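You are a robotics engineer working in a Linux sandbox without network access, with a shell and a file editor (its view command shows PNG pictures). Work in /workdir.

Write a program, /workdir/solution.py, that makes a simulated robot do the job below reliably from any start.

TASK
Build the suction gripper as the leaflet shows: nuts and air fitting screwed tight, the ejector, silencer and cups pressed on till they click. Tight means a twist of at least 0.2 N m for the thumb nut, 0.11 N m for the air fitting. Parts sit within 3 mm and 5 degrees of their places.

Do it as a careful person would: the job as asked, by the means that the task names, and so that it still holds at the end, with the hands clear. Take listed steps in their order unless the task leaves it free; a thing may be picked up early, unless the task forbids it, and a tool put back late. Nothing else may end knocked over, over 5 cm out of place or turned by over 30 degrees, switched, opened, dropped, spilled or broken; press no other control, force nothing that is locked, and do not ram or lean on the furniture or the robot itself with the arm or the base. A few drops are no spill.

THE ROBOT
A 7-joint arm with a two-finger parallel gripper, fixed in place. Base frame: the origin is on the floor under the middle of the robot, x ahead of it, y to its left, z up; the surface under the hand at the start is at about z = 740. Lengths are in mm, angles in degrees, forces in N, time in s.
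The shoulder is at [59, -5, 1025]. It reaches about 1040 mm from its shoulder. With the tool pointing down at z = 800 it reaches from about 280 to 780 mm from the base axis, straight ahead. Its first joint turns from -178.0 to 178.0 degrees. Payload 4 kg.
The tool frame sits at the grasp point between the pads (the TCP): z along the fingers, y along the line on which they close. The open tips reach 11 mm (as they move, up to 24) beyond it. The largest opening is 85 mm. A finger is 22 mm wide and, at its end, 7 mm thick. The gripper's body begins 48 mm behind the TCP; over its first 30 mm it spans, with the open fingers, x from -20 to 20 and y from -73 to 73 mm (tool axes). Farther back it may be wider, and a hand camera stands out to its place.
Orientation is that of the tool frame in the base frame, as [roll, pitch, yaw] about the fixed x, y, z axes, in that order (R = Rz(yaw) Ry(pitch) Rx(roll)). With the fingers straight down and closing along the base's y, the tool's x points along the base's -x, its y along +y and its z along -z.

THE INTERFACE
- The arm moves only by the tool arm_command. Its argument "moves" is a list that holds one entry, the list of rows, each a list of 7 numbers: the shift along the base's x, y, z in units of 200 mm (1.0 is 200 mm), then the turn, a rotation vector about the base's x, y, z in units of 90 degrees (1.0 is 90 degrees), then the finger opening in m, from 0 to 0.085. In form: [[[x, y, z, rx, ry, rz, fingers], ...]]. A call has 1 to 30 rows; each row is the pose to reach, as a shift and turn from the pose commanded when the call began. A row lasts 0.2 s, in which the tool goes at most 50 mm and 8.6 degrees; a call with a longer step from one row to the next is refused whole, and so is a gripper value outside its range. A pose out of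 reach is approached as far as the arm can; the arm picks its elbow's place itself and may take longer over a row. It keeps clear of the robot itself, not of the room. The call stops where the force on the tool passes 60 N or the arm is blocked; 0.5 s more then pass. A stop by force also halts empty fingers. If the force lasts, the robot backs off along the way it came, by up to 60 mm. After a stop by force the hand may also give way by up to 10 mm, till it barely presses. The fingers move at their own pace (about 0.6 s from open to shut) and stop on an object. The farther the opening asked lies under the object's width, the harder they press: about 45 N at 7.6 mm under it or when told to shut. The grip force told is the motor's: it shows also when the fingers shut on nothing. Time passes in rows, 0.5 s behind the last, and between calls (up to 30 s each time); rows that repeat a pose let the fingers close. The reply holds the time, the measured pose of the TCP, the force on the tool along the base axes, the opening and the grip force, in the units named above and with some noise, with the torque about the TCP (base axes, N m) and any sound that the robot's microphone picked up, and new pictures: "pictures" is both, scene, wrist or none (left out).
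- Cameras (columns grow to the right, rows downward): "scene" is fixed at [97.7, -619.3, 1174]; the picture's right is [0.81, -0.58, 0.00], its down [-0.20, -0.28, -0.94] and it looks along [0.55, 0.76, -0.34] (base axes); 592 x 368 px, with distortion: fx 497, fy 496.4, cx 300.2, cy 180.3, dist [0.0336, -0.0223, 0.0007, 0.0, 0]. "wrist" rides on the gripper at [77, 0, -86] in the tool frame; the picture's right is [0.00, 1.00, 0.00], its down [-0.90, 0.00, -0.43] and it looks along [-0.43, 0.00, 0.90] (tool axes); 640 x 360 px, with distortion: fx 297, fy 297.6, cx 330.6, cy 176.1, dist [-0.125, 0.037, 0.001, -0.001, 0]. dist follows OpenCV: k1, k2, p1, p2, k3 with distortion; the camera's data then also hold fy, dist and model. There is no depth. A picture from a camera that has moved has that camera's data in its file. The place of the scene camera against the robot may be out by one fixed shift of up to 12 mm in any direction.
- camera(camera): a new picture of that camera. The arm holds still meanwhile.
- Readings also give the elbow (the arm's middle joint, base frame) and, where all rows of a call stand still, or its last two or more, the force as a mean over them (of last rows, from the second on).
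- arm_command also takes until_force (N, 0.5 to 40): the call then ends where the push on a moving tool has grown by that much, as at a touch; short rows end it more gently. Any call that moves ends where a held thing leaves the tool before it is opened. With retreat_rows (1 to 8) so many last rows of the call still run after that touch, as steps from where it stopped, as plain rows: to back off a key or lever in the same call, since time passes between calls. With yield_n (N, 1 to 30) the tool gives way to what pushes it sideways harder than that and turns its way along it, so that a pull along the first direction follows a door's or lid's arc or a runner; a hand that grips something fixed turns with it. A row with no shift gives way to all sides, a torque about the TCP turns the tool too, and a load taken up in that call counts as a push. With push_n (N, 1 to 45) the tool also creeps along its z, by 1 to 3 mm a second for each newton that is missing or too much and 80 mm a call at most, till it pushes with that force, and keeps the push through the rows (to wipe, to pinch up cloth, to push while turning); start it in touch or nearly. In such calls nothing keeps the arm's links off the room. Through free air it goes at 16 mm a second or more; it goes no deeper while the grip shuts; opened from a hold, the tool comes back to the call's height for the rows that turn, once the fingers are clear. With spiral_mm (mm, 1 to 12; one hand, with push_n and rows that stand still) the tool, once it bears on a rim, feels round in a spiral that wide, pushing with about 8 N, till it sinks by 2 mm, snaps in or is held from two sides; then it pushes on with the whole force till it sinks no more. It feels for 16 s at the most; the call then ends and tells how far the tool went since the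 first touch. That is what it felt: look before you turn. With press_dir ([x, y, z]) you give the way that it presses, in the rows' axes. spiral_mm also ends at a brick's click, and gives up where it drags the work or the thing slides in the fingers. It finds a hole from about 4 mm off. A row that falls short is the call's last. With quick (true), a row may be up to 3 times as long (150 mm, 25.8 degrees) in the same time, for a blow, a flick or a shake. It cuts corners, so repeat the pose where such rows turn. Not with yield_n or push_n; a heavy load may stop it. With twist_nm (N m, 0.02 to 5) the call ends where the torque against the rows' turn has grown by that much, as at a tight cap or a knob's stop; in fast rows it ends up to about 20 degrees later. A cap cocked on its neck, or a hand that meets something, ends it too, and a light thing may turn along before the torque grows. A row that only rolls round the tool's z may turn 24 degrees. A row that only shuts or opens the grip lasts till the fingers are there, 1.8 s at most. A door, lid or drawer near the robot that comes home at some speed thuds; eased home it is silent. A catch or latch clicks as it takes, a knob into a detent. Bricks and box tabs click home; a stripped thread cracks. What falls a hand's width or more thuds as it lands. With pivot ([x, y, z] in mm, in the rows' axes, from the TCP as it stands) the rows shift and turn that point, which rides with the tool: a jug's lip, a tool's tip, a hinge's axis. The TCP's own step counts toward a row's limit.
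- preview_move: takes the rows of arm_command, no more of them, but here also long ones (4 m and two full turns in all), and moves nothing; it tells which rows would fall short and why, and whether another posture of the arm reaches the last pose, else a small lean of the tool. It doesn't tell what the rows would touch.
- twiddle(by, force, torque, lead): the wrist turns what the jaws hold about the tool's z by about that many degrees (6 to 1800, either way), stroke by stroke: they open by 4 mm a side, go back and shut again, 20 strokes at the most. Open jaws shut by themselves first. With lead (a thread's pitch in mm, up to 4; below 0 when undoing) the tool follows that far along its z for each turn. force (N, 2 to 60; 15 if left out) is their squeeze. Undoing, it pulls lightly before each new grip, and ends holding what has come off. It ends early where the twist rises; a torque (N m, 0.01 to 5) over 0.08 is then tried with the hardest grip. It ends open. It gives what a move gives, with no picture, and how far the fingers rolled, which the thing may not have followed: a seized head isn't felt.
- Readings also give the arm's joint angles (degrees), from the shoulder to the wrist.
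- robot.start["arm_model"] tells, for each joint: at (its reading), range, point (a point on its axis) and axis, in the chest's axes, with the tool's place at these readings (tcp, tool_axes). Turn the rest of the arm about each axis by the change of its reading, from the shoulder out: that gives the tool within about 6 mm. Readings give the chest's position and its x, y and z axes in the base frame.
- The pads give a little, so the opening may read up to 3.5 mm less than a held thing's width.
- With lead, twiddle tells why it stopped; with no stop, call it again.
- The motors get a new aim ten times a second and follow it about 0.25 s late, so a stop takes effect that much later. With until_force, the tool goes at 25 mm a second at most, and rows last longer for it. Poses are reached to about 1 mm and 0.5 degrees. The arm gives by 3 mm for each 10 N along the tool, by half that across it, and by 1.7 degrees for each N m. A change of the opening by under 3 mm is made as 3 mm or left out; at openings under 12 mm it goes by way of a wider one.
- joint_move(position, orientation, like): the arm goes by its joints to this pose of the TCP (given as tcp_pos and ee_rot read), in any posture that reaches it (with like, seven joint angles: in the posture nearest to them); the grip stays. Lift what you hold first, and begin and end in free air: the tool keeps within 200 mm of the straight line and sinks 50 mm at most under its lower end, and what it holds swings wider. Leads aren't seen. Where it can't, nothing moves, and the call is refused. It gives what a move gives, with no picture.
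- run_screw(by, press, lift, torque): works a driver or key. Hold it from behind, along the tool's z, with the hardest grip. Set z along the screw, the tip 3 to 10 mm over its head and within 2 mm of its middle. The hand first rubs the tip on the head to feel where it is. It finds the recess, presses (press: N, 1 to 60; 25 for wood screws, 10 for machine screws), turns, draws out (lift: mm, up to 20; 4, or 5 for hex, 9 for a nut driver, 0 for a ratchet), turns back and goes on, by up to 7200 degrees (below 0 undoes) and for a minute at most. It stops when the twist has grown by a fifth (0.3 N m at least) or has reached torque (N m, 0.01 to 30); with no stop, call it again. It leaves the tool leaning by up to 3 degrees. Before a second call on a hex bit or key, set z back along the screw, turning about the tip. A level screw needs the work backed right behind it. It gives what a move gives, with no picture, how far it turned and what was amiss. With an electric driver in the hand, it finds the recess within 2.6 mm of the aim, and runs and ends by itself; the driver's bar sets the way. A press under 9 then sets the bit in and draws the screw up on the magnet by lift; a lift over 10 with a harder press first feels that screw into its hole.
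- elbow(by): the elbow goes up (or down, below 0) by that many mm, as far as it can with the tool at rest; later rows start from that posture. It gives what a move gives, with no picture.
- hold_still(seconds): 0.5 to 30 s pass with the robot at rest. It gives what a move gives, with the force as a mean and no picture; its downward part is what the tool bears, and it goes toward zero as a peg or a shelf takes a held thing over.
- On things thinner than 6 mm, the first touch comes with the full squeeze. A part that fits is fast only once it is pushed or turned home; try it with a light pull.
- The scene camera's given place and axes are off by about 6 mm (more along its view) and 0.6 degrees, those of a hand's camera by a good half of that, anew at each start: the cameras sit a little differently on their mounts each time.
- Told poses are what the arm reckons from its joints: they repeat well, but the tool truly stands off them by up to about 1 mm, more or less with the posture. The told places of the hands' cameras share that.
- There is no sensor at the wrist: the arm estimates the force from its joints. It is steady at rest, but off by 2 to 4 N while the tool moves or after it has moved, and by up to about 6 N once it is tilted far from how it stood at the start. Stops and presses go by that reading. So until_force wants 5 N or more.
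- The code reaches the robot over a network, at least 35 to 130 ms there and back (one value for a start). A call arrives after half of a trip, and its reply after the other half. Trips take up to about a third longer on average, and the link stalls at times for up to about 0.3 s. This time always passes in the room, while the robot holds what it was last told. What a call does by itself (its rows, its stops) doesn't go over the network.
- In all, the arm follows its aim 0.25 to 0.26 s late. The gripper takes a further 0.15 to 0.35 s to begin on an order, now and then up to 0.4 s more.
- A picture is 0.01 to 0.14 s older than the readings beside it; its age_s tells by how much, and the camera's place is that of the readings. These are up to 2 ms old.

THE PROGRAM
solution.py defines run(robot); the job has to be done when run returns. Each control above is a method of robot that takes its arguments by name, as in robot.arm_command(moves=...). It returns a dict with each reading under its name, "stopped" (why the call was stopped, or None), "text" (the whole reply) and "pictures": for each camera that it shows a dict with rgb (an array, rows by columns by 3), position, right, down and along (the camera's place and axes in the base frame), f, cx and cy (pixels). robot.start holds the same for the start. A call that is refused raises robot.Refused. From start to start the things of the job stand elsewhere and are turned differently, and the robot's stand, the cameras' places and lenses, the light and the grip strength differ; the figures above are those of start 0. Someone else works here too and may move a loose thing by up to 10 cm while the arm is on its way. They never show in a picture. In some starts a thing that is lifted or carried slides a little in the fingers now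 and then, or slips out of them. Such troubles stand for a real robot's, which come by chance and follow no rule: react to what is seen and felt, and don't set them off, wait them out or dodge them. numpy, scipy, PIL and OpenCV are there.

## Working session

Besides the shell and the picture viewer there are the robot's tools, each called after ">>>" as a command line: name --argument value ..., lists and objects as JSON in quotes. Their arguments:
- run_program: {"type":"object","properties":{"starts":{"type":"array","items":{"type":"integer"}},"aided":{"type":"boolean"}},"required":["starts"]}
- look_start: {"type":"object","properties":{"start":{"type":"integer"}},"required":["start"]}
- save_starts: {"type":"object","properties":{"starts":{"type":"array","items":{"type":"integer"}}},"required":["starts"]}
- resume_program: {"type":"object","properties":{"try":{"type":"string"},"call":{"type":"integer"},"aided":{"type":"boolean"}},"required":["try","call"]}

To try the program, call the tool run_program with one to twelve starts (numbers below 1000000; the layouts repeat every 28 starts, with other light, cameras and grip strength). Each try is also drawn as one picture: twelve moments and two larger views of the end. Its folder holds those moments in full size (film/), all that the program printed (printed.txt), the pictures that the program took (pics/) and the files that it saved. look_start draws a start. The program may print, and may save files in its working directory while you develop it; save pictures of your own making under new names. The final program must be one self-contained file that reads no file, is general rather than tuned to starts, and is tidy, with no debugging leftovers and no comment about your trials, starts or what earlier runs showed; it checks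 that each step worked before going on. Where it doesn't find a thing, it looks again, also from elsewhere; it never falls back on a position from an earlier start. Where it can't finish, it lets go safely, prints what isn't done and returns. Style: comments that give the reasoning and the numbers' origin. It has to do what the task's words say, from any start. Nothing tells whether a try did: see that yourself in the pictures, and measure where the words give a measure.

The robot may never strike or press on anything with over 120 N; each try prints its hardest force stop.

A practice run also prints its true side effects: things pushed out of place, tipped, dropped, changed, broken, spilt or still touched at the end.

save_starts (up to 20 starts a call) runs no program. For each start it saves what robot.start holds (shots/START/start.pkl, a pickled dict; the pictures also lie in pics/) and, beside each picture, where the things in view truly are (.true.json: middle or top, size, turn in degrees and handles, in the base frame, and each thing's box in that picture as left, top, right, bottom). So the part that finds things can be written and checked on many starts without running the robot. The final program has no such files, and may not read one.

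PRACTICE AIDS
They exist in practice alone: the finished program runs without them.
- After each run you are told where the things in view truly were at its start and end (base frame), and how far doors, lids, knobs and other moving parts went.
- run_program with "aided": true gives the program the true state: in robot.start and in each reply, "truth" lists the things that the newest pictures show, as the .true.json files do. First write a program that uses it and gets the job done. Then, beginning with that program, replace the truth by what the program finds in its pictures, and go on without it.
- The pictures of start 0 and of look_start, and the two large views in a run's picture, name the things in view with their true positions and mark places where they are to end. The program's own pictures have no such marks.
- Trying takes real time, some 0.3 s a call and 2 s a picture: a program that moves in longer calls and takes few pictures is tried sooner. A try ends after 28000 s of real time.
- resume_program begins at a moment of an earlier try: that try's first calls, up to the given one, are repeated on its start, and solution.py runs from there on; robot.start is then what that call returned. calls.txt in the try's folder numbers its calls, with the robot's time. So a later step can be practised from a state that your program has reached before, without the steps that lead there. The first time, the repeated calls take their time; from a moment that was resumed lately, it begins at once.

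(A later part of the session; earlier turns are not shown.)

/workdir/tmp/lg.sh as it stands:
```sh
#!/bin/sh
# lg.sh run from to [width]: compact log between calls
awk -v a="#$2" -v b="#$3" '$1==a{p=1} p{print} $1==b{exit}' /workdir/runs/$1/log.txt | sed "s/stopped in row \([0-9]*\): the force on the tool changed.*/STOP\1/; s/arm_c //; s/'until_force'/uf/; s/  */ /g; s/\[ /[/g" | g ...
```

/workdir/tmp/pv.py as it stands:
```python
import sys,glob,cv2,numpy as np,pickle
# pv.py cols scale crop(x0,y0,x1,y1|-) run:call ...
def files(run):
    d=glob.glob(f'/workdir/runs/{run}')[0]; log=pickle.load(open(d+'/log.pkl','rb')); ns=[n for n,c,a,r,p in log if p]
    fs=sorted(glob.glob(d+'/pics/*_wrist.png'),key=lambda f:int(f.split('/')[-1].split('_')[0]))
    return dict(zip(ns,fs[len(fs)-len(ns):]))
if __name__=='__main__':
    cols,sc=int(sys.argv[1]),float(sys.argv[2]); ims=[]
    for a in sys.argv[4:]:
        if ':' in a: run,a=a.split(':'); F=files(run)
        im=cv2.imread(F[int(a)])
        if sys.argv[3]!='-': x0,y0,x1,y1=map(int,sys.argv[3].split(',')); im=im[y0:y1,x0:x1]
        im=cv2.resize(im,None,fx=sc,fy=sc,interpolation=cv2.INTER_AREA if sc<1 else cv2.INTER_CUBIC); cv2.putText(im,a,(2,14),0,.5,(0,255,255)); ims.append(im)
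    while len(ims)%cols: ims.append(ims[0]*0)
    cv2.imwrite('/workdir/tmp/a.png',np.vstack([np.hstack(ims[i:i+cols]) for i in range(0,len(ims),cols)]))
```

```bash
cd /workdir && tmp/lg.sh 025_start207 0 60 | cut -c1-220; cat src/80_fetch.py
```

```text
# ---------------------------------------------------------------- getting a part into the hand

# Surveys to try in turn for a part that is missing: (spread, twist).
SEARCHES = [(1.0, 0), (1.35, 0), (1.15, 30), (0.8, -30)]


class Fetcher(Rover):
    """Finds parts, stands them up where needed, and takes them upright."""

    def __init__(self, robot):
        super().__init__(robot)
        self.held = self.grasp = None        # the part in the hand, in tool axes, and its grasp
        self.squash = 0.0

    def inspect(self, place, distance=170):
        """Looks at the parts round a place from three sides."""
        views = self.look_round(place, distance)
        self.bench.find_parts(views, place, 0.42 * distance, sure=45 if distance < 200 else 0)

    def plan(self, part, failed=(), lean=0.0, without=()):
        return plan_grasp(Room(self.arm, self.bench, part.centre, leave_out=(part, *without)), part, failed, lean)

    def choose(self, kind, failed):
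        """The part of a kind to take next: one that lies on the work, else the easiest. Doubtful
        finds and parts that have been tried come last."""
        bench = self.bench

        def cost(part):
            grasp = self.plan(part, failed)
            return ((grasp.cost if grasp else 99) + 30 * ramp(part.score, 0.27, 0.2)
                    - 60 * (bench.over_manifold(part.centre) and part.score > 0.27)
                    + 8 * sum(norm(tried.pos - part.centre) < 50 for tried in failed))

        for search in [*SEARCHES, None]:
            parts = [part for part in bench.loose if part.kind is kind]
            if parts:
                return min(parts, key=cost)
            if search:
                bench.find_parts(self.survey(*search), bench.board.frame.origin, 600)
        raise Unfinished(f"no {kind.name} was found")

    def in_the_way(self, part, grasp):
        """A neighbour that leaves no good grasp of a part, and the grasp to move that one with."""
        cost = grasp.cost if grasp else np.inf
        for other in self.bench.loose:
            if cost > 26 and other is not part and other.distance(part.centre) < 60:
                freed, moving = self.plan(part, without=(other,)), self.plan(other)
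                if freed and moving and max(freed.cost, moving.cost) < cost - 10:
                    return other, moving
        return None

    def fetch(self, kind, lean, upside_down=False):
        """Ends with a part upright in a hand that has this lean. With `upside_down`, the first one
        that seems to stand upright is not trusted to."""
        bench, failed, place = self.bench, [], None
        for _ in range(24):
            if place is None:
                place = self.choose(kind, failed).centre
            self.inspect(place)
            near = [part for part in bench.loose if part.kind is kind and norm(part.centre - place) < 45]
            if not near:                     # moved by someone, or rolled away
                self.inspect(place, 330)     # takes in 14 cm round the place
                place = None
                continue
            part = min(near, key=lambda part: norm(part.centre - place))
            if upside_down and part.stands:
                part.axis, upside_down = -UP, False
            grasp = self.plan(part, failed, lean)
            taken, grasp = self.in_the_way(part, grasp) or (part, grasp)
            if grasp is None:
                raise Unfinished(f"there is no room to take the {kind.name}")
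            try:
                self.take(taken, grasp)
            except Mishap:
                failed.append(grasp)
                self.recover()
                place = None if len(failed) % 3 == 0 else part.centre
                continue
            # What lay on the manifold may have sunk into a bore, so it is seen anew on the board.
            if taken is part and grasp.purpose == FIT and not bench.over_manifold(part.centre):
                return
            try:
                place = self.put_down()
            except Mishap:
                place = self.recover()
            place = place if taken is part else part.centre
        raise Unfinished(f"the {kind.name} could not be taken")

    def approach(self, grasp):
        """To a grasp, feeling its way from where the hand comes near anything."""
        arm, pos, rot, way = self.arm, grasp.pos, grasp.rot, ways_in(grasp.rot)
        self.grasp, arm.opening = grasp, grasp.opening
        room, points = Room(arm, self.bench, pos, cell=3), pos + hand_points(grasp.opening, 1.5) @ rot.T
        back = next((back for back in range(20, 80, 10) if room.is_clear(points + back * way)), 80)
        self.go(arm.within_reach(pos[None] + back * way, rot[None])[0], rot)
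        if arm.line(pos + 6 * way, rot, step=4, rest=1, until_force=9):
            arm.line(pos, rot, step=2, rest=2, until_force=8)
        if norm(arm.pos - pos) > 2.5:
            raise Mishap("the hand met something")

    def shut(self, squash=0.0):
        self.squash = squash
        self.arm.set_fingers(0)
        self.check_grip()

    def check_grip(self):
        """The pads give a little and a cup a lot; the sizes are known to 2 mm."""
        if not -2.5 - self.squash < self.arm.width - self.grasp.width < 2:
            raise Mishap("the fingers do not hold what they should")

    def take(self, part, grasp):
        """Grips a part, works out how it sits in the hand, and lifts it."""
        arm = self.arm
        self.approach(grasp)
        held = part.to_local(arm.tool)
        self.shut(part.kind.squash)
        self.bench.loose.remove(part)
        by_ends = abs(held.axis[1]) > 0.7
        held.centre[1], held.axis = 0, unit(held.axis * ([0, 1, 0] if by_ends else [1, 0, 1]))   # the pads centre it
        held.centre[2] += tip_reach(arm.width) - tip_reach(grasp.width)   # and carry it along
        if part.kind.either_end and held.axis[2] > 0:
            held.axis = -held.axis
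        if not self.bench.over_manifold(part.centre):
            arm.shift(12 * UP, step=6)
        elif not arm.shift(12 * UP, step=1.5, until_force=7):
            raise Mishap("the part sits fast")
        self.held, self.load = held, held.surface(4)
        self.leave_edge()
        self.check_grip()

    def leave_edge(self):
        """The bench ends 5 cm in front of the board, and a round part that falls can roll farther than
        that. So one that was taken there goes over the board before it goes up, if the way is clear."""
        arm, board, rot = self.arm, self.bench.board, self.arm.aim.axes
        inside = board.frame.to_local(self.held.to_base(arm.aim).centre)[0] + board.half[0]
        places = arm.aim.origin + 6 * UP + np.outer(np.arange(0, 55 - inside, 10), board.frame.axes[:, 0])
        if len(places) > 2:
            points = places[:, None] + np.vstack([hand_points(arm.width, 1.5), self.load]) @ rot.T
            clear = np.logical_and.accumulate((self.surroundings().rise(points, 9) < -3) & arm.reaches(places, rot))
            if clear[:3].all():
                arm.follow([(place, rot) for place in places[clear]])

    def carry(self, pos, rot, **options):
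        self.go(pos, rot, **options)
        self.check_grip()

    def put_down(self, doubt=0.0):
        """Stands or lays the held part on a free spot; it may hang lower than reckoned by `doubt`.
        Returns where it is."""
        arm, held, grasp = self.arm, self.held, self.grasp
        goal = plan_put_down(arm, self.bench, held, grasp)
        self.go(goal.pos + (10 + doubt) * UP, goal.rot, rest=2)
        arm.line(goal.pos - (0 if grasp.drop else 4) * UP, goal.rot, step=1.5, rest=2, until_force=6)
        if arm.width < 3:
            raise Mishap("the part has slipped out")
        part = held.to_base(arm.tool)
        self.release(goal.opening)
        self.bench.loose.append(part)
        return part.centre

    def release(self, opening, rise=30, **options):
        arm = self.arm
        self.held, self.grasp, self.load = None, None, np.zeros((0, 3))
        if opening != arm.opening:
            arm.set_fingers(opening)
        arm.shift(rise * ways_in(arm.rot), step=15, **options)

    def recover(self):
        """Empties the hand after a mishap, and returns the place where the part may be."""
        arm = self.arm
        arm.shift(0, rest=3)                 # fingers that have lost their part take a moment to meet
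        if self.held is not None and arm.width > 3:
            self.load = np.vstack([self.load, self.load - 20 * arm.rot[2]])
            with suppress(Mishap):
                arm.shift(25 * UP, step=5)
                return self.put_down(20)
        place = np.array([*arm.pos[:2], self.bench.level + 20])
        self.release(arm.opening or max(self.grasp.opening if self.grasp else 0, arm.width + 8))
        return place
```

```bash
cd /workdir && python3 tmp/pv.py 3 1 - 025_start207:140 141 142 143 144 145; tmp/lg.sh 025_start207 145 175 | cut -c1-220
```

```text
 #145 t423.2 10 [569.8 -35.8 1045.3] F [-0.6 -0.5 -0.7] w85.1 g0.0 PIC 
 found 5s <cup [665.9 -193.2 765.7] ax[0 0 100] s0.34> <cup [485.6 -200.5 765.7] ax[0 0 100] s0.27> <stem [537.1 -191.4 759.7] ax[-95 -25 -17] s0.16> | gone cup cup stem
 > choose stem ()
 < plan_grasp <G1 [522. -195.3 778.8] lean30 yaw-165 w12/25 c17.0 d0.0>
 < choose <stem [537.1 -191.4 759.7] ax[-95 -25 -17] s0.16>
 #146 t430.4 12 [461.9 -232.2 838.5] F [-1.5 -0.9 1. ] w85.1 g0.0 PIC 
 #147 t432.8 8 [601.5 -214.3 841.9] F [-1.9 0.4 0.8] w85.1 g0.0 PIC 
 #148 t435.2 8 [512.5 -105.2 838.3] F [-0.7 -0.1 0.3] w85.1 g0.0 PIC 
 found 2s <cup [485.9 -200.2 765.7] ax[0 0 100] s0.52> <stem [537.4 -192. 759.8] ax[-95 -28 -15] s0.34> <silencer [588.9 -176.7 762.7] ax[97 24 3] s0.31> | gone cup stem 
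 < plan_grasp <G1 [522.8 -196.4 779.1] lean29 yaw-163 w12/25 c17.0 d0.0>
 > in_the_way <stem [537.4 -192. 759.8] ax[-95 -28 -15] s0.34> <G1 [522.8 -196.4 779.1] lean29 yaw-163 w12/25 c17.0 d0.0>
 #149 t443.4 25 [522. -196.1 799. ] F [-1.9 -0.4 -0.1] w25.3 g0.1 
 #150 t445.1 5 {uf: 9} [523.2 -196.5 784.9] F [-3.3 0.3 1.7] w25.3 g0.1 
 #151 t446.6 5 {uf: 8} [522.9 -195.9 779. ] F [-1.4 -1. -0.9] w25.3 g0.0 
 #152 t447.9 1 [523. -196. 779.1] F [-1.5 -1.2 -0.9] w12.7 g44.6 
 #153 t449.1 3 [522.9 -196.4 791.4] F [-0.5 -0.5 -1. ] w12.7 g44.8 
 > put_down
 < plan_put_down <G1 [541.8 -269.2 791.4] lean70 yaw60 w12/36 c2.4 d0.0>
 #154 t454.9 24 [537.5 -250.9 856.7] F [-2.3 0.4 -0.9] w12.7 g45.3 
 #155 t457.9 12 [541.9 -269.7 801.3] F [-1.9 0.3 -1.8] w12.7 g45.4 
 #156 t460.4 12 {uf: 6} [541.9 -269.1 792.2] F [-2.4 -1.7 0.6] w12.7 g44.6 STOP9
 #157 t461.6 1 [541.9 -269.1 792.1] F [-2.6 -1.8 0.1] w35.9 g0.0 
 #158 t463.0 4 [542.1 -269. 822.7] F [-2.3 -1.3 -1.4] w35.9 g0.1 
 < put_down [552.6 -250.7 780.3]
 #159 t465.0 elbow {'by': 300} [542. -269.4 822.3] F [-2.6 -0.4 -0.1] w35.9 g0.0 {'out of reach, approached as far as the arm can': 'row 1'} 
 #160 t469.3 18 [475.2 -284. 859.4] F [-1.1 -0.6 -1. ] w85.1 g0.0 PIC 
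 #161 t471.7 8 [604.4 -274.2 845.7] F [-1.3 -0. -0.3] w85.1 g0.0 PIC 
 #162 t474.1 8 [535.9 -163.6 858.8] F [-1.2 -0.9 0.7] w85.1 g0.1 PIC 
 found 4s <stem [552.6 -249.7 779.7] ax[0 0 100] s0.45> | gone stem
 < plan_grasp <G0 [552.6 -249.7 799. ] lean0 yaw-135 w12/25 c0.0 d0.0>
 > in_the_way <stem [552.6 -249.7 779.7] ax[0 0 100] s0.45> <G0 [552.6 -249.7 799. ] lean0 yaw-135 w12/25 c0.0 d0.0>
 #163 t481.6 19 [552.4 -249.7 818.7] F [-1.5 0.2 1.5] w25.6 g0.1 
 #164 t483.2 5 {uf: 9} [552.9 -249.5 805.2] F [-0.7 1.4 1.2] w25.6 g0.0 
 #165 t485.0 6 {uf: 8} [552.6 -249.6 798.9] F [-1.5 -0.3 1.2] w25.6 g0.0 
 #166 t486.4 1 [552.6 -249.5 799.1] F [-1.1 0.3 1.1] w12.7 g44.5 
 #167 t487.6 3 [552.3 -249.7 811. ] F [-1.2 -1.2 -2.6] w12.7 g44.6 
> hover stem (32, -47.5)
 #168 t490.3 elbow {'by': 300} [552.6 -249.8 811.3] F [-1.2 -1.2 -0.3] w12.7 g44.6 {'out of reach, approached as far as the arm can': 'row 1'} 
 #169 t493.6 13 [607.8 -50.2 846.6] F [-3. -0.5 0.3] w12.7 g45.1 PIC 
 slab [95. 63.1] 1 [655.2 -18.7 788.6] yaw-89.91 tilt0.0 share0.66
< hover ([607.7 -50.7 836.8],.)
> enter [607.7 -50.7 836.8] (7,12) 6 True
 #170 t494.6 2 [607.9 -50.2 846.7] F [-3.6 -0.3 0.4] w12.7 g44.4 
 #171 t499.0 21 {uf: 6} [608.3 -50.7 827.9] F [-2.2 -1.1 0.3] w12.7 g45.0 STOP19
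#172 t500.2 1 [608.3 -50.6 827.8] F [-1.9 -1. 0.1] w25.6 g0.2 
#173 t502.1 6 [607.8 -51.1 872.7] F [-2.3 -1.2 -1. ] w25.6 g0.0 PIC 
 [stem 1.00]=== STEP 9 fit_plate
> find_plate
 #174 t506.3 17 [407.3 -107.5 874. ] F [-2.4 -0.9 -0.1] w85.1 g0.0 PIC 
 #175 t508.7 8 [421.6 44.4 873.1] F [-1.1 -0.1 0.1] w85.1 g0.1 PIC 
```

View /workdir/tmp/a.png

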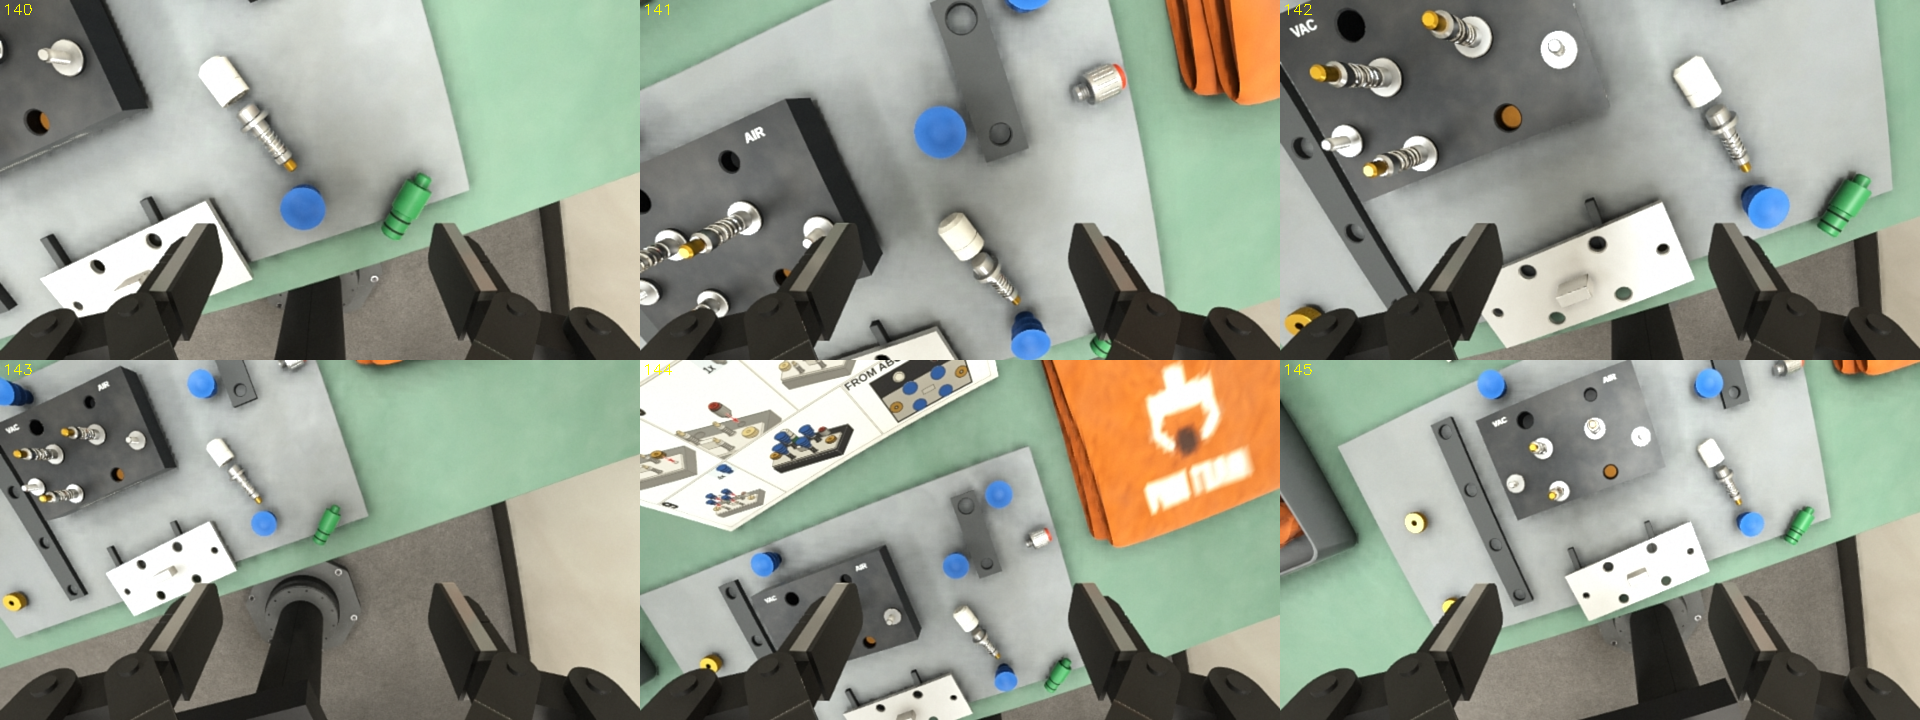

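```bash
cd /workdir && head -c 5000 runs/025_start207/log.txt; ls runs/025_start207; cat src/65_plan.py
```

```text
=== STEP 0 take_stock
#1 t1.0 arm_c 2  [ 425.6  175.  1074.9] F [-0. -0.  0.] w85.1 g0.0    
#2 t9.6 joint  {'position': [490.1, 50.1, 1064.9], 'orientation': [180.0, -11.999999999999991, 0.0], 'like': [6.632514615138462, 20, 0, 90, 0, 60, 0]} [ 490.3   50.5 1065.1] F [-2.3  0.3  1. ] w85.1 g0.1    
#3 t11.2 arm_c 5  [ 536.8  -36.3 1080.5] F [-0.5 -1.1  0.7] w85.1 g0.1  PIC  
#4 t13.8 arm_c 10  [ 536.4  183.9 1080.8] F [-0.5 -0.7  0.9] w85.1 g0.1  PIC  
> calibrate (.,.) [570.1  75.1 740. ]
 slab [95.  63.1] 1 [656.9 -13.9 790. ] yaw-89.90 tilt0.2 share0.90
 slab [95.  63.1] 1 [656.7 -13.8 790.4] yaw90.14 tilt0.0 share0.36
 slab [95.  63.1] 1 [657.5 -13.8 790. ] yaw-89.90 tilt0.2 share0.89
 slab [95.  63.1] 1 [657.2 -13.9 789.6] yaw90.13 tilt0.1 share0.34
 #5 t20.2 arm_c 18  [657.2 -14.2 887.6] F [-0.6 -0.5  0.7] w85.1 g0.0  PIC  
 slab [95.  63.1] 1 [658.1 -22.3 789.8] yaw-89.82 tilt0.5 share0.83
 slab [95.  63.1] 1 [657.7 -16.5 789.7] yaw90.13 tilt0.3 share0.36
 #6 t25.0 arm_c 18  [657.6 -14.5 887.4] F [-1.4 -0.8  1.4] w85.1 g0.0  PIC  
 slab [95.  63.1] 1 [657.9 -15.4 790.1] yaw-89.92 tilt0.3 share0.79
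 slab [95.  63.1] 1 [657.5 -15.4 790. ] yaw90.06 tilt0.2 share0.36
 #7 t29.8 arm_c 18  [657.2 -13.4 887.8] F [-2.4 -1.6 -0.3] w85.1 g0.0  PIC  
 slab [95.  63.1] 1 [651.2 -16.7 790.2] yaw-90.00 tilt0.6 share0.83
 slab [95.  63.1] 1 [650.9 -16.7 790.2] yaw90.02 tilt0.2 share0.39
 slab [95.  63.1] 5 [655.1 -18.8 787.9] yaw-90.08 tilt0.3 share0.89
< calibrate (.,.,.)
slab [165 310] 2 [608.5 -18.6 749.9] yaw-0.04 tilt0.0 share0.72
#8 t32.9 arm_c 5  [633.1 -18.5 824.2] F [-1.1  0.1 -0.1] w0.0 g36.3    
#9 t36.1 arm_c 19 {'until_force': 6} [633.8 -18.9 812.6] F [-2.  -0.8  2.5] w0.0 g34.5    stopped in row 13: the force on the tool changed by as much as was asked; the commanded pose now lies on the row's line, as far along as the tool got
#10 t37.3 arm_c 3  [633.5 -19.2 903.5] F [-1.9 -1.   0.5] w0.0 g35.7    
> survey
 #11 t41.3 arm_c 17  [ 454.5 -295.5  923.1] F [-2.  -0.6  1.7] w85.1 g0.1  PIC  
 #12 t43.7 arm_c 9  [ 454.9 -110.5  923.7] F [-1.5 -1.3 -0. ] w85.1 g0.1  PIC  
 #13 t46.1 arm_c 9  [454.8  79.4 923.3] F [-1.4 -1.8 -0.1] w85.1 g0.0  PIC  
 #14 t48.5 arm_c 9  [454.9 264.2 922.7] F [-1.1 -0.5 -0.4] w85.1 g0.0  PIC  
 #15 t50.6 arm_c 7  [575.2 264.2 920.3] F [-1.6 -1.1  0.1] w85.1 g0.0  PIC  
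 #16 t53.0 arm_c 9  [574.6  79.3 920.3] F [-1.6 -0.4  0.9] w85.1 g0.1  PIC  
 #17 t55.4 arm_c 9  [ 574.7 -110.8  920.1] F [-1.9 -0.6  0.4] w85.1 g0.1  PIC  
 #18 t57.8 arm_c 9  [ 574.2 -295.8  920.3] F [-1.2  0.1 -0.9] w85.1 g0.0  PIC  
 #19 t60.1 arm_c 8  [ 700.2 -296.1  908.8] F [-1.9 -0.8  0.7] w85.1 g0.0  PIC  
 #20 t62.6 arm_c 9  [ 700.  -110.8  908.9] F [-1.8 -1.4 -0.1] w85.1 g0.1  PIC  
 #21 t64.6 arm_c 7  [700.3  79.1 909.3] F [-1.2 -0.5  0.3] w85.1 g0.0  PIC  
 #22 t67.0 arm_c 9  [700.2 264.7 909.3] F [-0.9 -0.   0.5] w85.1 g0.0  PIC  
slab [95.  63.1] 17 [655.  -18.8 788.6] yaw-89.92 tilt0.0 share0.86
slab [165 310] 12 [608.5 -18.8 750.6] yaw0.13 tilt0.0 share0.77
slab [92 38] 12 [465.6 -39.2 764.3] yaw95.06 tilt0.5 share0.95
slab [92 38] 12 [465.5 -39.2 764.3] yaw-84.95 tilt0.4 share0.95
found 151s <cup [750.3  45.5 765.6] ax[  0   0 100] s0.42> <cup [ 485.5 -200.2  765.7] ax[  0   0 100] s0.41> <cup [ 731.2 -271.5  765.7] ax[  0   0 100] s0.39> <cup [ 666.  -193.4  765.7] ax[  0   0 100] s0.36> <ejector [ 453.8 -273.4  761.7] ax[ 71 -71   5] s0.46> <thumb nut [502.8 235.6 757.5] ax[  0   0 100] s0.33> <filter [701.  204.7 757.3] ax[  0   0 100] s0.51> <filter [695.9 257.9 757.3] ax[  0   0 100] s0.51> <filter [606.8 308.9 747.4] ax[  0   0 100] s0.46> <filter [712.9 300.8 747.4] ax[  0   0 100] s0.46> <air fitting [ 659.3 -301.5  761.7] ax[   9 -100   -2] s0.31> <stem [529.2 106.5 779.5] ax[  0   0 100] s0.49> <stem [452.   88.2 779.5] ax[  0   0 100] s0.49> <stem [425.6 166.1 769.6] ax[  0   0 100] s0.46> <stem [760.  254.9 779.5] ax[  0   0 100] s0.43> | gone
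=== STEP 1 fit filter (-32, 4.5)
> fetch filter 0.00 False
 > choose filter ()
  < plan_grasp <G0 [701.  204.7 780.8] lean0 yaw-90 w15/28 c0.0 d0.0>
  < plan_grasp <G0 [695.9 257.9 780.7] lean0 yaw-60 w15/28 c0.9 d0.0>
  < plan_grasp <G0 [606.8 308.9 770.9] lean0 yaw90 w15/28 c1.2 d0.0>
  < plan_grasp <G1 [712.9 302.4 768.6] lean20 yaw90 w15/28 c15.5 d0.3>
 < choose <filter [701.  204.7 757.3] ax[  0   0 100] s0.51>
 > inspect [701.  204.7 757.3]
  #23 t99.2 arm_c 8  [669.2 125.7 836.5] F [-1.7 -1.1  0.7] w85.1 g0.1  PIC  
  #24 t101.7 arm_c 8  [765.6 227.8 839. ] F [-1.  -0.7  0.5] w85.1 g0.0  PIC  
  #25 t104.1 arm_c 8  [627.7 255.2 835.8] F [-0.5 -0.6 -0. ] w85.1 g0.1  PIC  
  found 12s <thumb nut [635.9 224.7 757.5] ax[  0   0 100] s0.50> <filter [696.  257.7 757.3] ax[  0   0 100] s0.59> <filter [701.2 204.4 757.3] ax[  0   0 100] s0.56> | gone filter filter
 < plan_grasp <G0 [701.2 204.4 780.8] lean0 yaw-90 w15/28 c0.0 d0.0>
 > in_the_way <filter [701.2 204.4 757.3] ax[  0   0 100] s0.56> <G0 [701.2 204.4 780.8] lean0 yaw-90 w15/28 c0.0 dcalls.txt
film
film.png
log.pkl
log.txt
pics
printed.txt
solution.py
state_1.pkl
state_10.pkl
state_11.pkl
state_12.pkl
state_13.pkl
state_14.pkl
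state_15.pkl
state_16.pkl
state_17.pkl
state_18.pkl
state_19.pkl
state_2.pkl
state_20.pkl
state_3.pkl
state_4.pkl
state_5.pkl
state_6.pkl
state_7.pkl
state_8.pkl
state_9.pkl


# ---------------------------------------------------------------- choosing grasps

# What a grasp is for: to fit the part, to stand it up on the board, or to lay it there so that
# the next grasp can stand it up.
FIT, STAND, LAY = 0, 1, 2

# Grasps are ranked by a cost in which one more setting down and taking up counts 12. A tight spot,
# a poor hold or a joint near its end each add a share of that.


class Grasp:
    """A pose of the hand, with the width of what it takes and the opening it comes with."""

    def __init__(self, pos, rot, width, opening, cost, purpose=FIT, drop=0.0):
        self.pos, self.rot, self.width, self.opening = pos, rot, width, opening
        self.cost, self.purpose, self.drop = cost, purpose, drop


def ways_in(rot):
    """The steepest direction along which open fingers slide past what is between them."""
    return unit(UP - rot[..., 2:, 1] * rot[..., 1])


def doubt_of(points):
    """The clearance that points of the hand keep from the ground: the hand's shape is known
    best at the tips."""
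    return np.interp(points[:, 2], [-50, 5], [5, 1.2])


class Room:
    """Rates poses of the hand near a place by the room round it and by the arm's reach."""

    # Cost by the margin (mm) that is kept from the sides of known things, and from the larger
    # things' guessed shape, which the hand may feel its way into if there is no other way.
    # That shape is mapped at its foot, and the bin's rim stands out some 20 mm farther.
    KNOWN = {0: 7, 1.5: 4, 3: 2, 6: 0.7, 12: 0}
    GUESSED = {-30: 16, -16: 11, -6: 6, 3: 2, 12: 0.5, 24: 0}

    def __init__(self, arm, bench, centre, half=(260, 260), cell=1.0, leave_out=()):
        self.arm = arm
        parts = [part for part in bench.loose + bench.fitted if part not in leave_out]
        slabs = [slab for slab in (bench.board, bench.manifold, bench.plate) if slab not in leave_out]
        self.known = Relief(bench, centre, half, cell, parts, slabs)
        self.guessed = Relief(bench, centre, np.add(half, 100), 3, [], [], clutter=True)

    def is_clear(self, points):
        """Whether the hand may go to these points without feeling its way."""
        return self.known.rise(points, 3) < 0 and self.guessed.rise(points, 24) < 0

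    def reach_cost(self, pos, rot):
        stretch, _, roll = self.arm.posture(pos, rot)
        cost = 3 * ramp(stretch, 0.92, 0.98) + 3 * ramp(stretch, 0.42, STRETCH[0]) + 2 * ramp(np.abs(roll), 110, 158)
        return np.where(self.arm.reaches(pos, rot) & self.arm.reaches(pos + 30 * ways_in(rot), rot), cost, np.inf)

    def room_cost(self, pos, rot, points):
        """For poses of a hand that has these points, on the last 20 mm of its way in."""
        cost = np.zeros(len(pos))
        tips = np.flatnonzero(points[:, 2] > points[:, 2].max() - 5)
        for first in range(0, len(pos), 200000 // len(points)):
            batch = slice(first, first + 200000 // len(points))
            placed = pos[batch, None] + points @ rot[batch].transpose(0, 2, 1) - doubt_of(points)[:, None] * UP
            placed = np.hstack([placed] + [placed[:, tips] + back * ways_in(rot[batch])[:, None] for back in (8, 20)])
            for relief, prices, worst in ((self.known, self.KNOWN, np.inf), (self.guessed, self.GUESSED, 25)):
                cells, price = relief.cells(placed), np.full(len(placed), worst, float)
                for margin in prices:
                    price[(relief.with_margin(margin)[cells] < placed[..., 2]).all(1)] = prices[margin]
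                cost[batch] += price
        return cost

    def cost(self, pos, rot, width, opening):
        """The whole cost of poses at which the fingers move between two openings."""
        cost = self.reach_cost(pos, rot)
        fine = np.isfinite(cost)
        shut = hand_points(width)
        cost[fine] += self.room_cost(pos[fine], rot[fine], np.vstack([hand_points(opening), shut[shut[:, 2] > 10]]))
        return cost


@cache
def holds_for(kind):
    """Ways in which a part can sit between the pads, its axis slanting in their plane: the axis
    and the middle in tool axes, the width, the cost, the purpose and the drop at letting go."""
    places = np.linspace(-1, 1, 31) * min(30, kind.length + 1)
    slant, x, z = map(np.ravel, np.meshgrid(np.arange(-180, 180, 10), places, places))
    axes = np.column_stack([np.sin(np.radians(slant)), 0 * x, -np.cos(np.radians(slant))])
    heights = np.arange(0.25, kind.length, 0.5)
    radii = kind.radius_at(heights)
    line = np.column_stack([x, z])[:, None] + (heights - kind.length / 2)[:, None] * axes[:, None, ::2]
    outside = np.maximum(np.abs(line[..., 0]) - 11, line[..., 1])     # of the pad; z counts from its tip
    radius = np.max(radii * (outside < 1.5), 1)
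    touching = (outside < -1) & (radii > radius[:, None] - kind.give)
    contact = 0.5 * touching.sum(1)
    good = contact >= 4
    axes, radius, contact, touching = axes[good], radius[good], contact[good], touching[good]
    widths = 2 * np.round(radius * 2) / 2
    centres = np.column_stack([x[good], 0 * radius, z[good] + tip_reach(widths)])
    off_middle = np.abs(np.sum(touching * (heights - kind.length / 2), 1) / touching.sum(1))
    deepest = -np.min(np.where(touching, outside[good], 0), 1)
    cost = 5 * ramp(contact, 13, 4) + 0.06 * off_middle + 2 * ramp(deepest, 6, 1)
    # How far the hand would reach below the part when that stands on the board, or lies on it.
    sides = np.cross(axes, [0, 1, 0]) * -np.sign(axes[:, :1] + 1e-9)
    ups = axes * np.where(kind.either_end & (axes[:, 2:] > 0), -1, 1)
    below = np.zeros((2, len(axes)))
    for width in np.unique(widths):
        corners = np.vstack([box_corners(box) for box in hand_boxes(width)])
        for row, (up, depth) in enumerate(((ups, kind.length / 2), (sides, kind.radius))):
            lowest = np.min(up @ corners.T - 1.5 * doubt_of(corners), 1) - np.sum(up * centres, 1)
            below[row, widths == width] = np.maximum(-lowest - depth, 0)[widths == width]
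    stands = below[0] <= kind.may_drop
    drops = np.where(stands, below[0], below[1])
    cost += np.where(stands, 12 + 4 * ramp(ups[:, 2], -0.7, 0), 24) + 0.4 * drops
    good = stands | (below[1] <= 3)
    return [column[good] for column in (axes, centres, widths, cost, np.where(stands, STAND, LAY), drops)]


def turns_that_align(tool_axes, axis, closing):
    """Orientations of the tool that bring axes in its xz plane onto `axis`, its y onto `closing`."""
    y = np.broadcast_to([0.0, 1.0, 0.0], tool_axes.shape)
    there = np.stack(np.broadcast_arrays(axis, closing, np.cross(axis, closing)), -1)
    return there @ np.stack([tool_axes, y, np.cross(tool_axes, y)], -2)


def cost_of_repeating(pos, rot, failed):
    """Keeps poses of the hand away from the grasps that have failed."""
    return sum(10 * ((angle(rot[..., 2], grasp.rot[:, 2]) < 12) & (np.abs(rot[..., 1] @ grasp.rot[:, 1]) > 0.95)
                     & (norm(pos - grasp.pos) < 25)) for grasp in failed)


def grasp_by_ends(room, part, failed):
    """For a part that lies close along a wall; it serves only to lay the part elsewhere."""
    if abs(part.axis[2]) > 0.72:
        return None
    width = part.kind.length
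    side, lean, x, depth = map(np.ravel, np.meshgrid((-1, 1), np.arange(-60, 61, 10), (-7, 0, 7), (2, 4, 5.5)))
    closing = np.outer(side, part.axis)
    along = turn(np.outer(lean, part.axis)) @ -unit(UP - part.axis[2] * part.axis)
    rot = np.stack([np.cross(closing, along), closing, along], -1)
    pos = part.centre - np.einsum("nij,nj->ni", rot, np.column_stack([x, 0 * x, tip_reach(width) - depth]))
    cost = (40 + 0.03 * np.abs(lean) + 0.2 * np.abs(x) - depth + cost_of_repeating(pos, rot, failed)
            + room.cost(pos, rot, width, width + 11))
    k = cost.argmin()
    return Grasp(pos[k], rot[k], width, width + 11, cost[k], LAY) if np.isfinite(cost[k]) else None


def plan_grasp(room, part, failed, lean=0.0):
    """The cheapest grasp of a loose part. One that stands is taken for fitting by a hand with that lean."""
    kind = part.kind
    axes, centres, widths, costs, purposes, drops = holds_for(kind)
    if part.stands:
        for rank, height in enumerate(kind.grips):
            width = 2 * kind.radius_at(np.arange(height, kind.length, 0.25)).max()
            axis = hand_down(0.0, lean)[2]
            centre = tip_reach(width) * UP + (kind.length / 2 - height - 11 * abs(axis[0])) * axis
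            axes, centres = np.vstack([axes, axis]), np.vstack([centres, centre])
            widths, costs = np.append(widths, width), np.append(costs, 0.7 * rank)
            purposes, drops = np.append(purposes, FIT), np.append(drops, 0)
    # Each hold is tried all round the part's axis, where the fingers close within 46 degrees of level
    # and point at least 27 degrees down.
    level = unit(np.cross(part.axis, UP + 1e-6))
    closings = heading(np.arange(0, 360, 15)) @ np.array([level, np.cross(part.axis, level), UP])
    closings = closings[np.abs(closings[:, 2]) < 0.72]
    slants, slant_of = np.unique(np.round(axes, 6), axis=0, return_inverse=True)
    turns = turns_that_align(slants[:, None], part.axis, closings)
    holds, ways = np.nonzero(turns[slant_of.ravel(), :, 2, 2] < -0.45)
    rot = turns[slant_of.ravel()[holds], ways]
    pos = part.centre - np.einsum("nij,nj->ni", rot, centres[holds])
    base = costs[holds] + 3 * np.abs(rot[:, 2, 1]) + 1.5 * (1 - rot[:, 2, 2] ** 2)
    base += cost_of_repeating(pos, rot, failed)
    best, reach = grasp_by_ends(room, part, failed), room.reach_cost(pos, rot)
    for width in np.unique(widths):
        for gap, price in ((13, 0), (7, 2)):
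            # The tips alone sort out most; of each orientation the best three are then rated in full.
            picks = np.flatnonzero((widths[holds] == width) & (base + reach + price < (best.cost if best else np.inf)))
            pads = [*hand_boxes(width + gap)[[0, 6]], *hand_boxes(width)[[0, 6]]]
            tips = np.vstack([box_corners(pad)[1::2] for pad in pads])
            rough = base[picks] + room.room_cost(pos[picks], rot[picks], tips)
            family = (slant_of.ravel()[holds[picks]] * 24 + ways[picks])[np.isfinite(rough)]
            picks, rough = picks[np.isfinite(rough)], rough[np.isfinite(rough)]
            order = np.lexsort((rough, family))
            picks = picks[order[np.arange(len(order)) - np.searchsorted(family[order], family[order]) < 3]]
            total = base[picks] + price + room.cost(pos[picks], rot[picks], width, width + gap)
            if len(picks) and total.min() < (best.cost if best else np.inf):
                k = picks[total.argmin()]
                best = Grasp(pos[k], rot[k], width, width + gap, total.min(), purposes[holds[k]], drops[holds[k]])
    return best


def cost_of_raising(room, kind, centres, axes):
    """How hard it is to take parts that lie level so that they can be stood up: the hand has to
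    come over their upper ends, at about 50 degrees to their axes."""
    choices = []
    for side in (-1, 1):
        rot = turns_that_align(turn([0, -50 * side, 0]) @ -UP, axes, side * np.cross(axes, UP))
        choices.append(room.cost(centres + 5 * UP - 22 * rot[..., 2], rot, 2 * kind.radius, 2 * kind.radius + 13))
    return np.min(choices, 0)


def plan_put_down(arm, bench, held, grasp):
    """The hand's pose that stands or lays a held part on a free spot of the board."""
    board = bench.board.frame
    room = Room(arm, bench, board.origin, (380, 520), 2.0)
    flat = np.abs(room.known.heights - board.origin[2]) < 1.5
    space = 2 * cv2.distanceTransform(flat.astype(np.uint8), cv2.DIST_L2, 5)[::9, ::9].ravel()
    spots = room.known.grid[::9, ::9].reshape(-1, 3) + 10 * UP
    reach = norm((spots - arm.shoulder)[:, :2])
    # A good spot has room for the next grasp, is near, and lies where an upright hand reaches with ease.
    price = (8 * ramp(space, 65, 15) + 0.005 * norm(spots - arm.pos)
             + 5 * ramp(reach, 620, 700) + 3 * ramp(reach, 420, 320) + 99 * (space < held.kind.radius + 5))
    best = np.argsort(price)[:60]
    closings, opening = heading(np.arange(0, 360, 15)), max(2 * held.kind.radius, grasp.width) + 12
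    if grasp.purpose != LAY:
        rot, height = turns_that_align(held.axis, UP, closings), held.kind.length / 2
    elif held.axis[1]:                       # held by its ends
        rot, height = hand_down(bearing(closings)), held.kind.radius
    else:
        axes = np.cross(UP, closings) * np.sign(held.axis[0])
        rot, height = turns_that_align(held.axis, axes, closings), held.kind.radius
    spot, way = np.repeat(best, len(rot)), np.tile(np.arange(len(rot)), len(best))
    pos = spots[spot] + (height + grasp.drop) * UP - rot[way] @ held.centre
    turning = 0.004 * norm(turn_vector(rot @ arm.rot.T))
    total = price[spot] + room.cost(pos, rot[way], grasp.width, opening) + turning[way]
    if grasp.purpose == LAY:
        total += np.minimum(cost_of_raising(room, held.kind, spots[spot] + height * UP, rot[way] @ held.axis), 30)
    k = total.argmin()
    return Grasp(pos[k], rot[way[k]], grasp.width, opening, total[k], grasp.purpose, grasp.drop)
```

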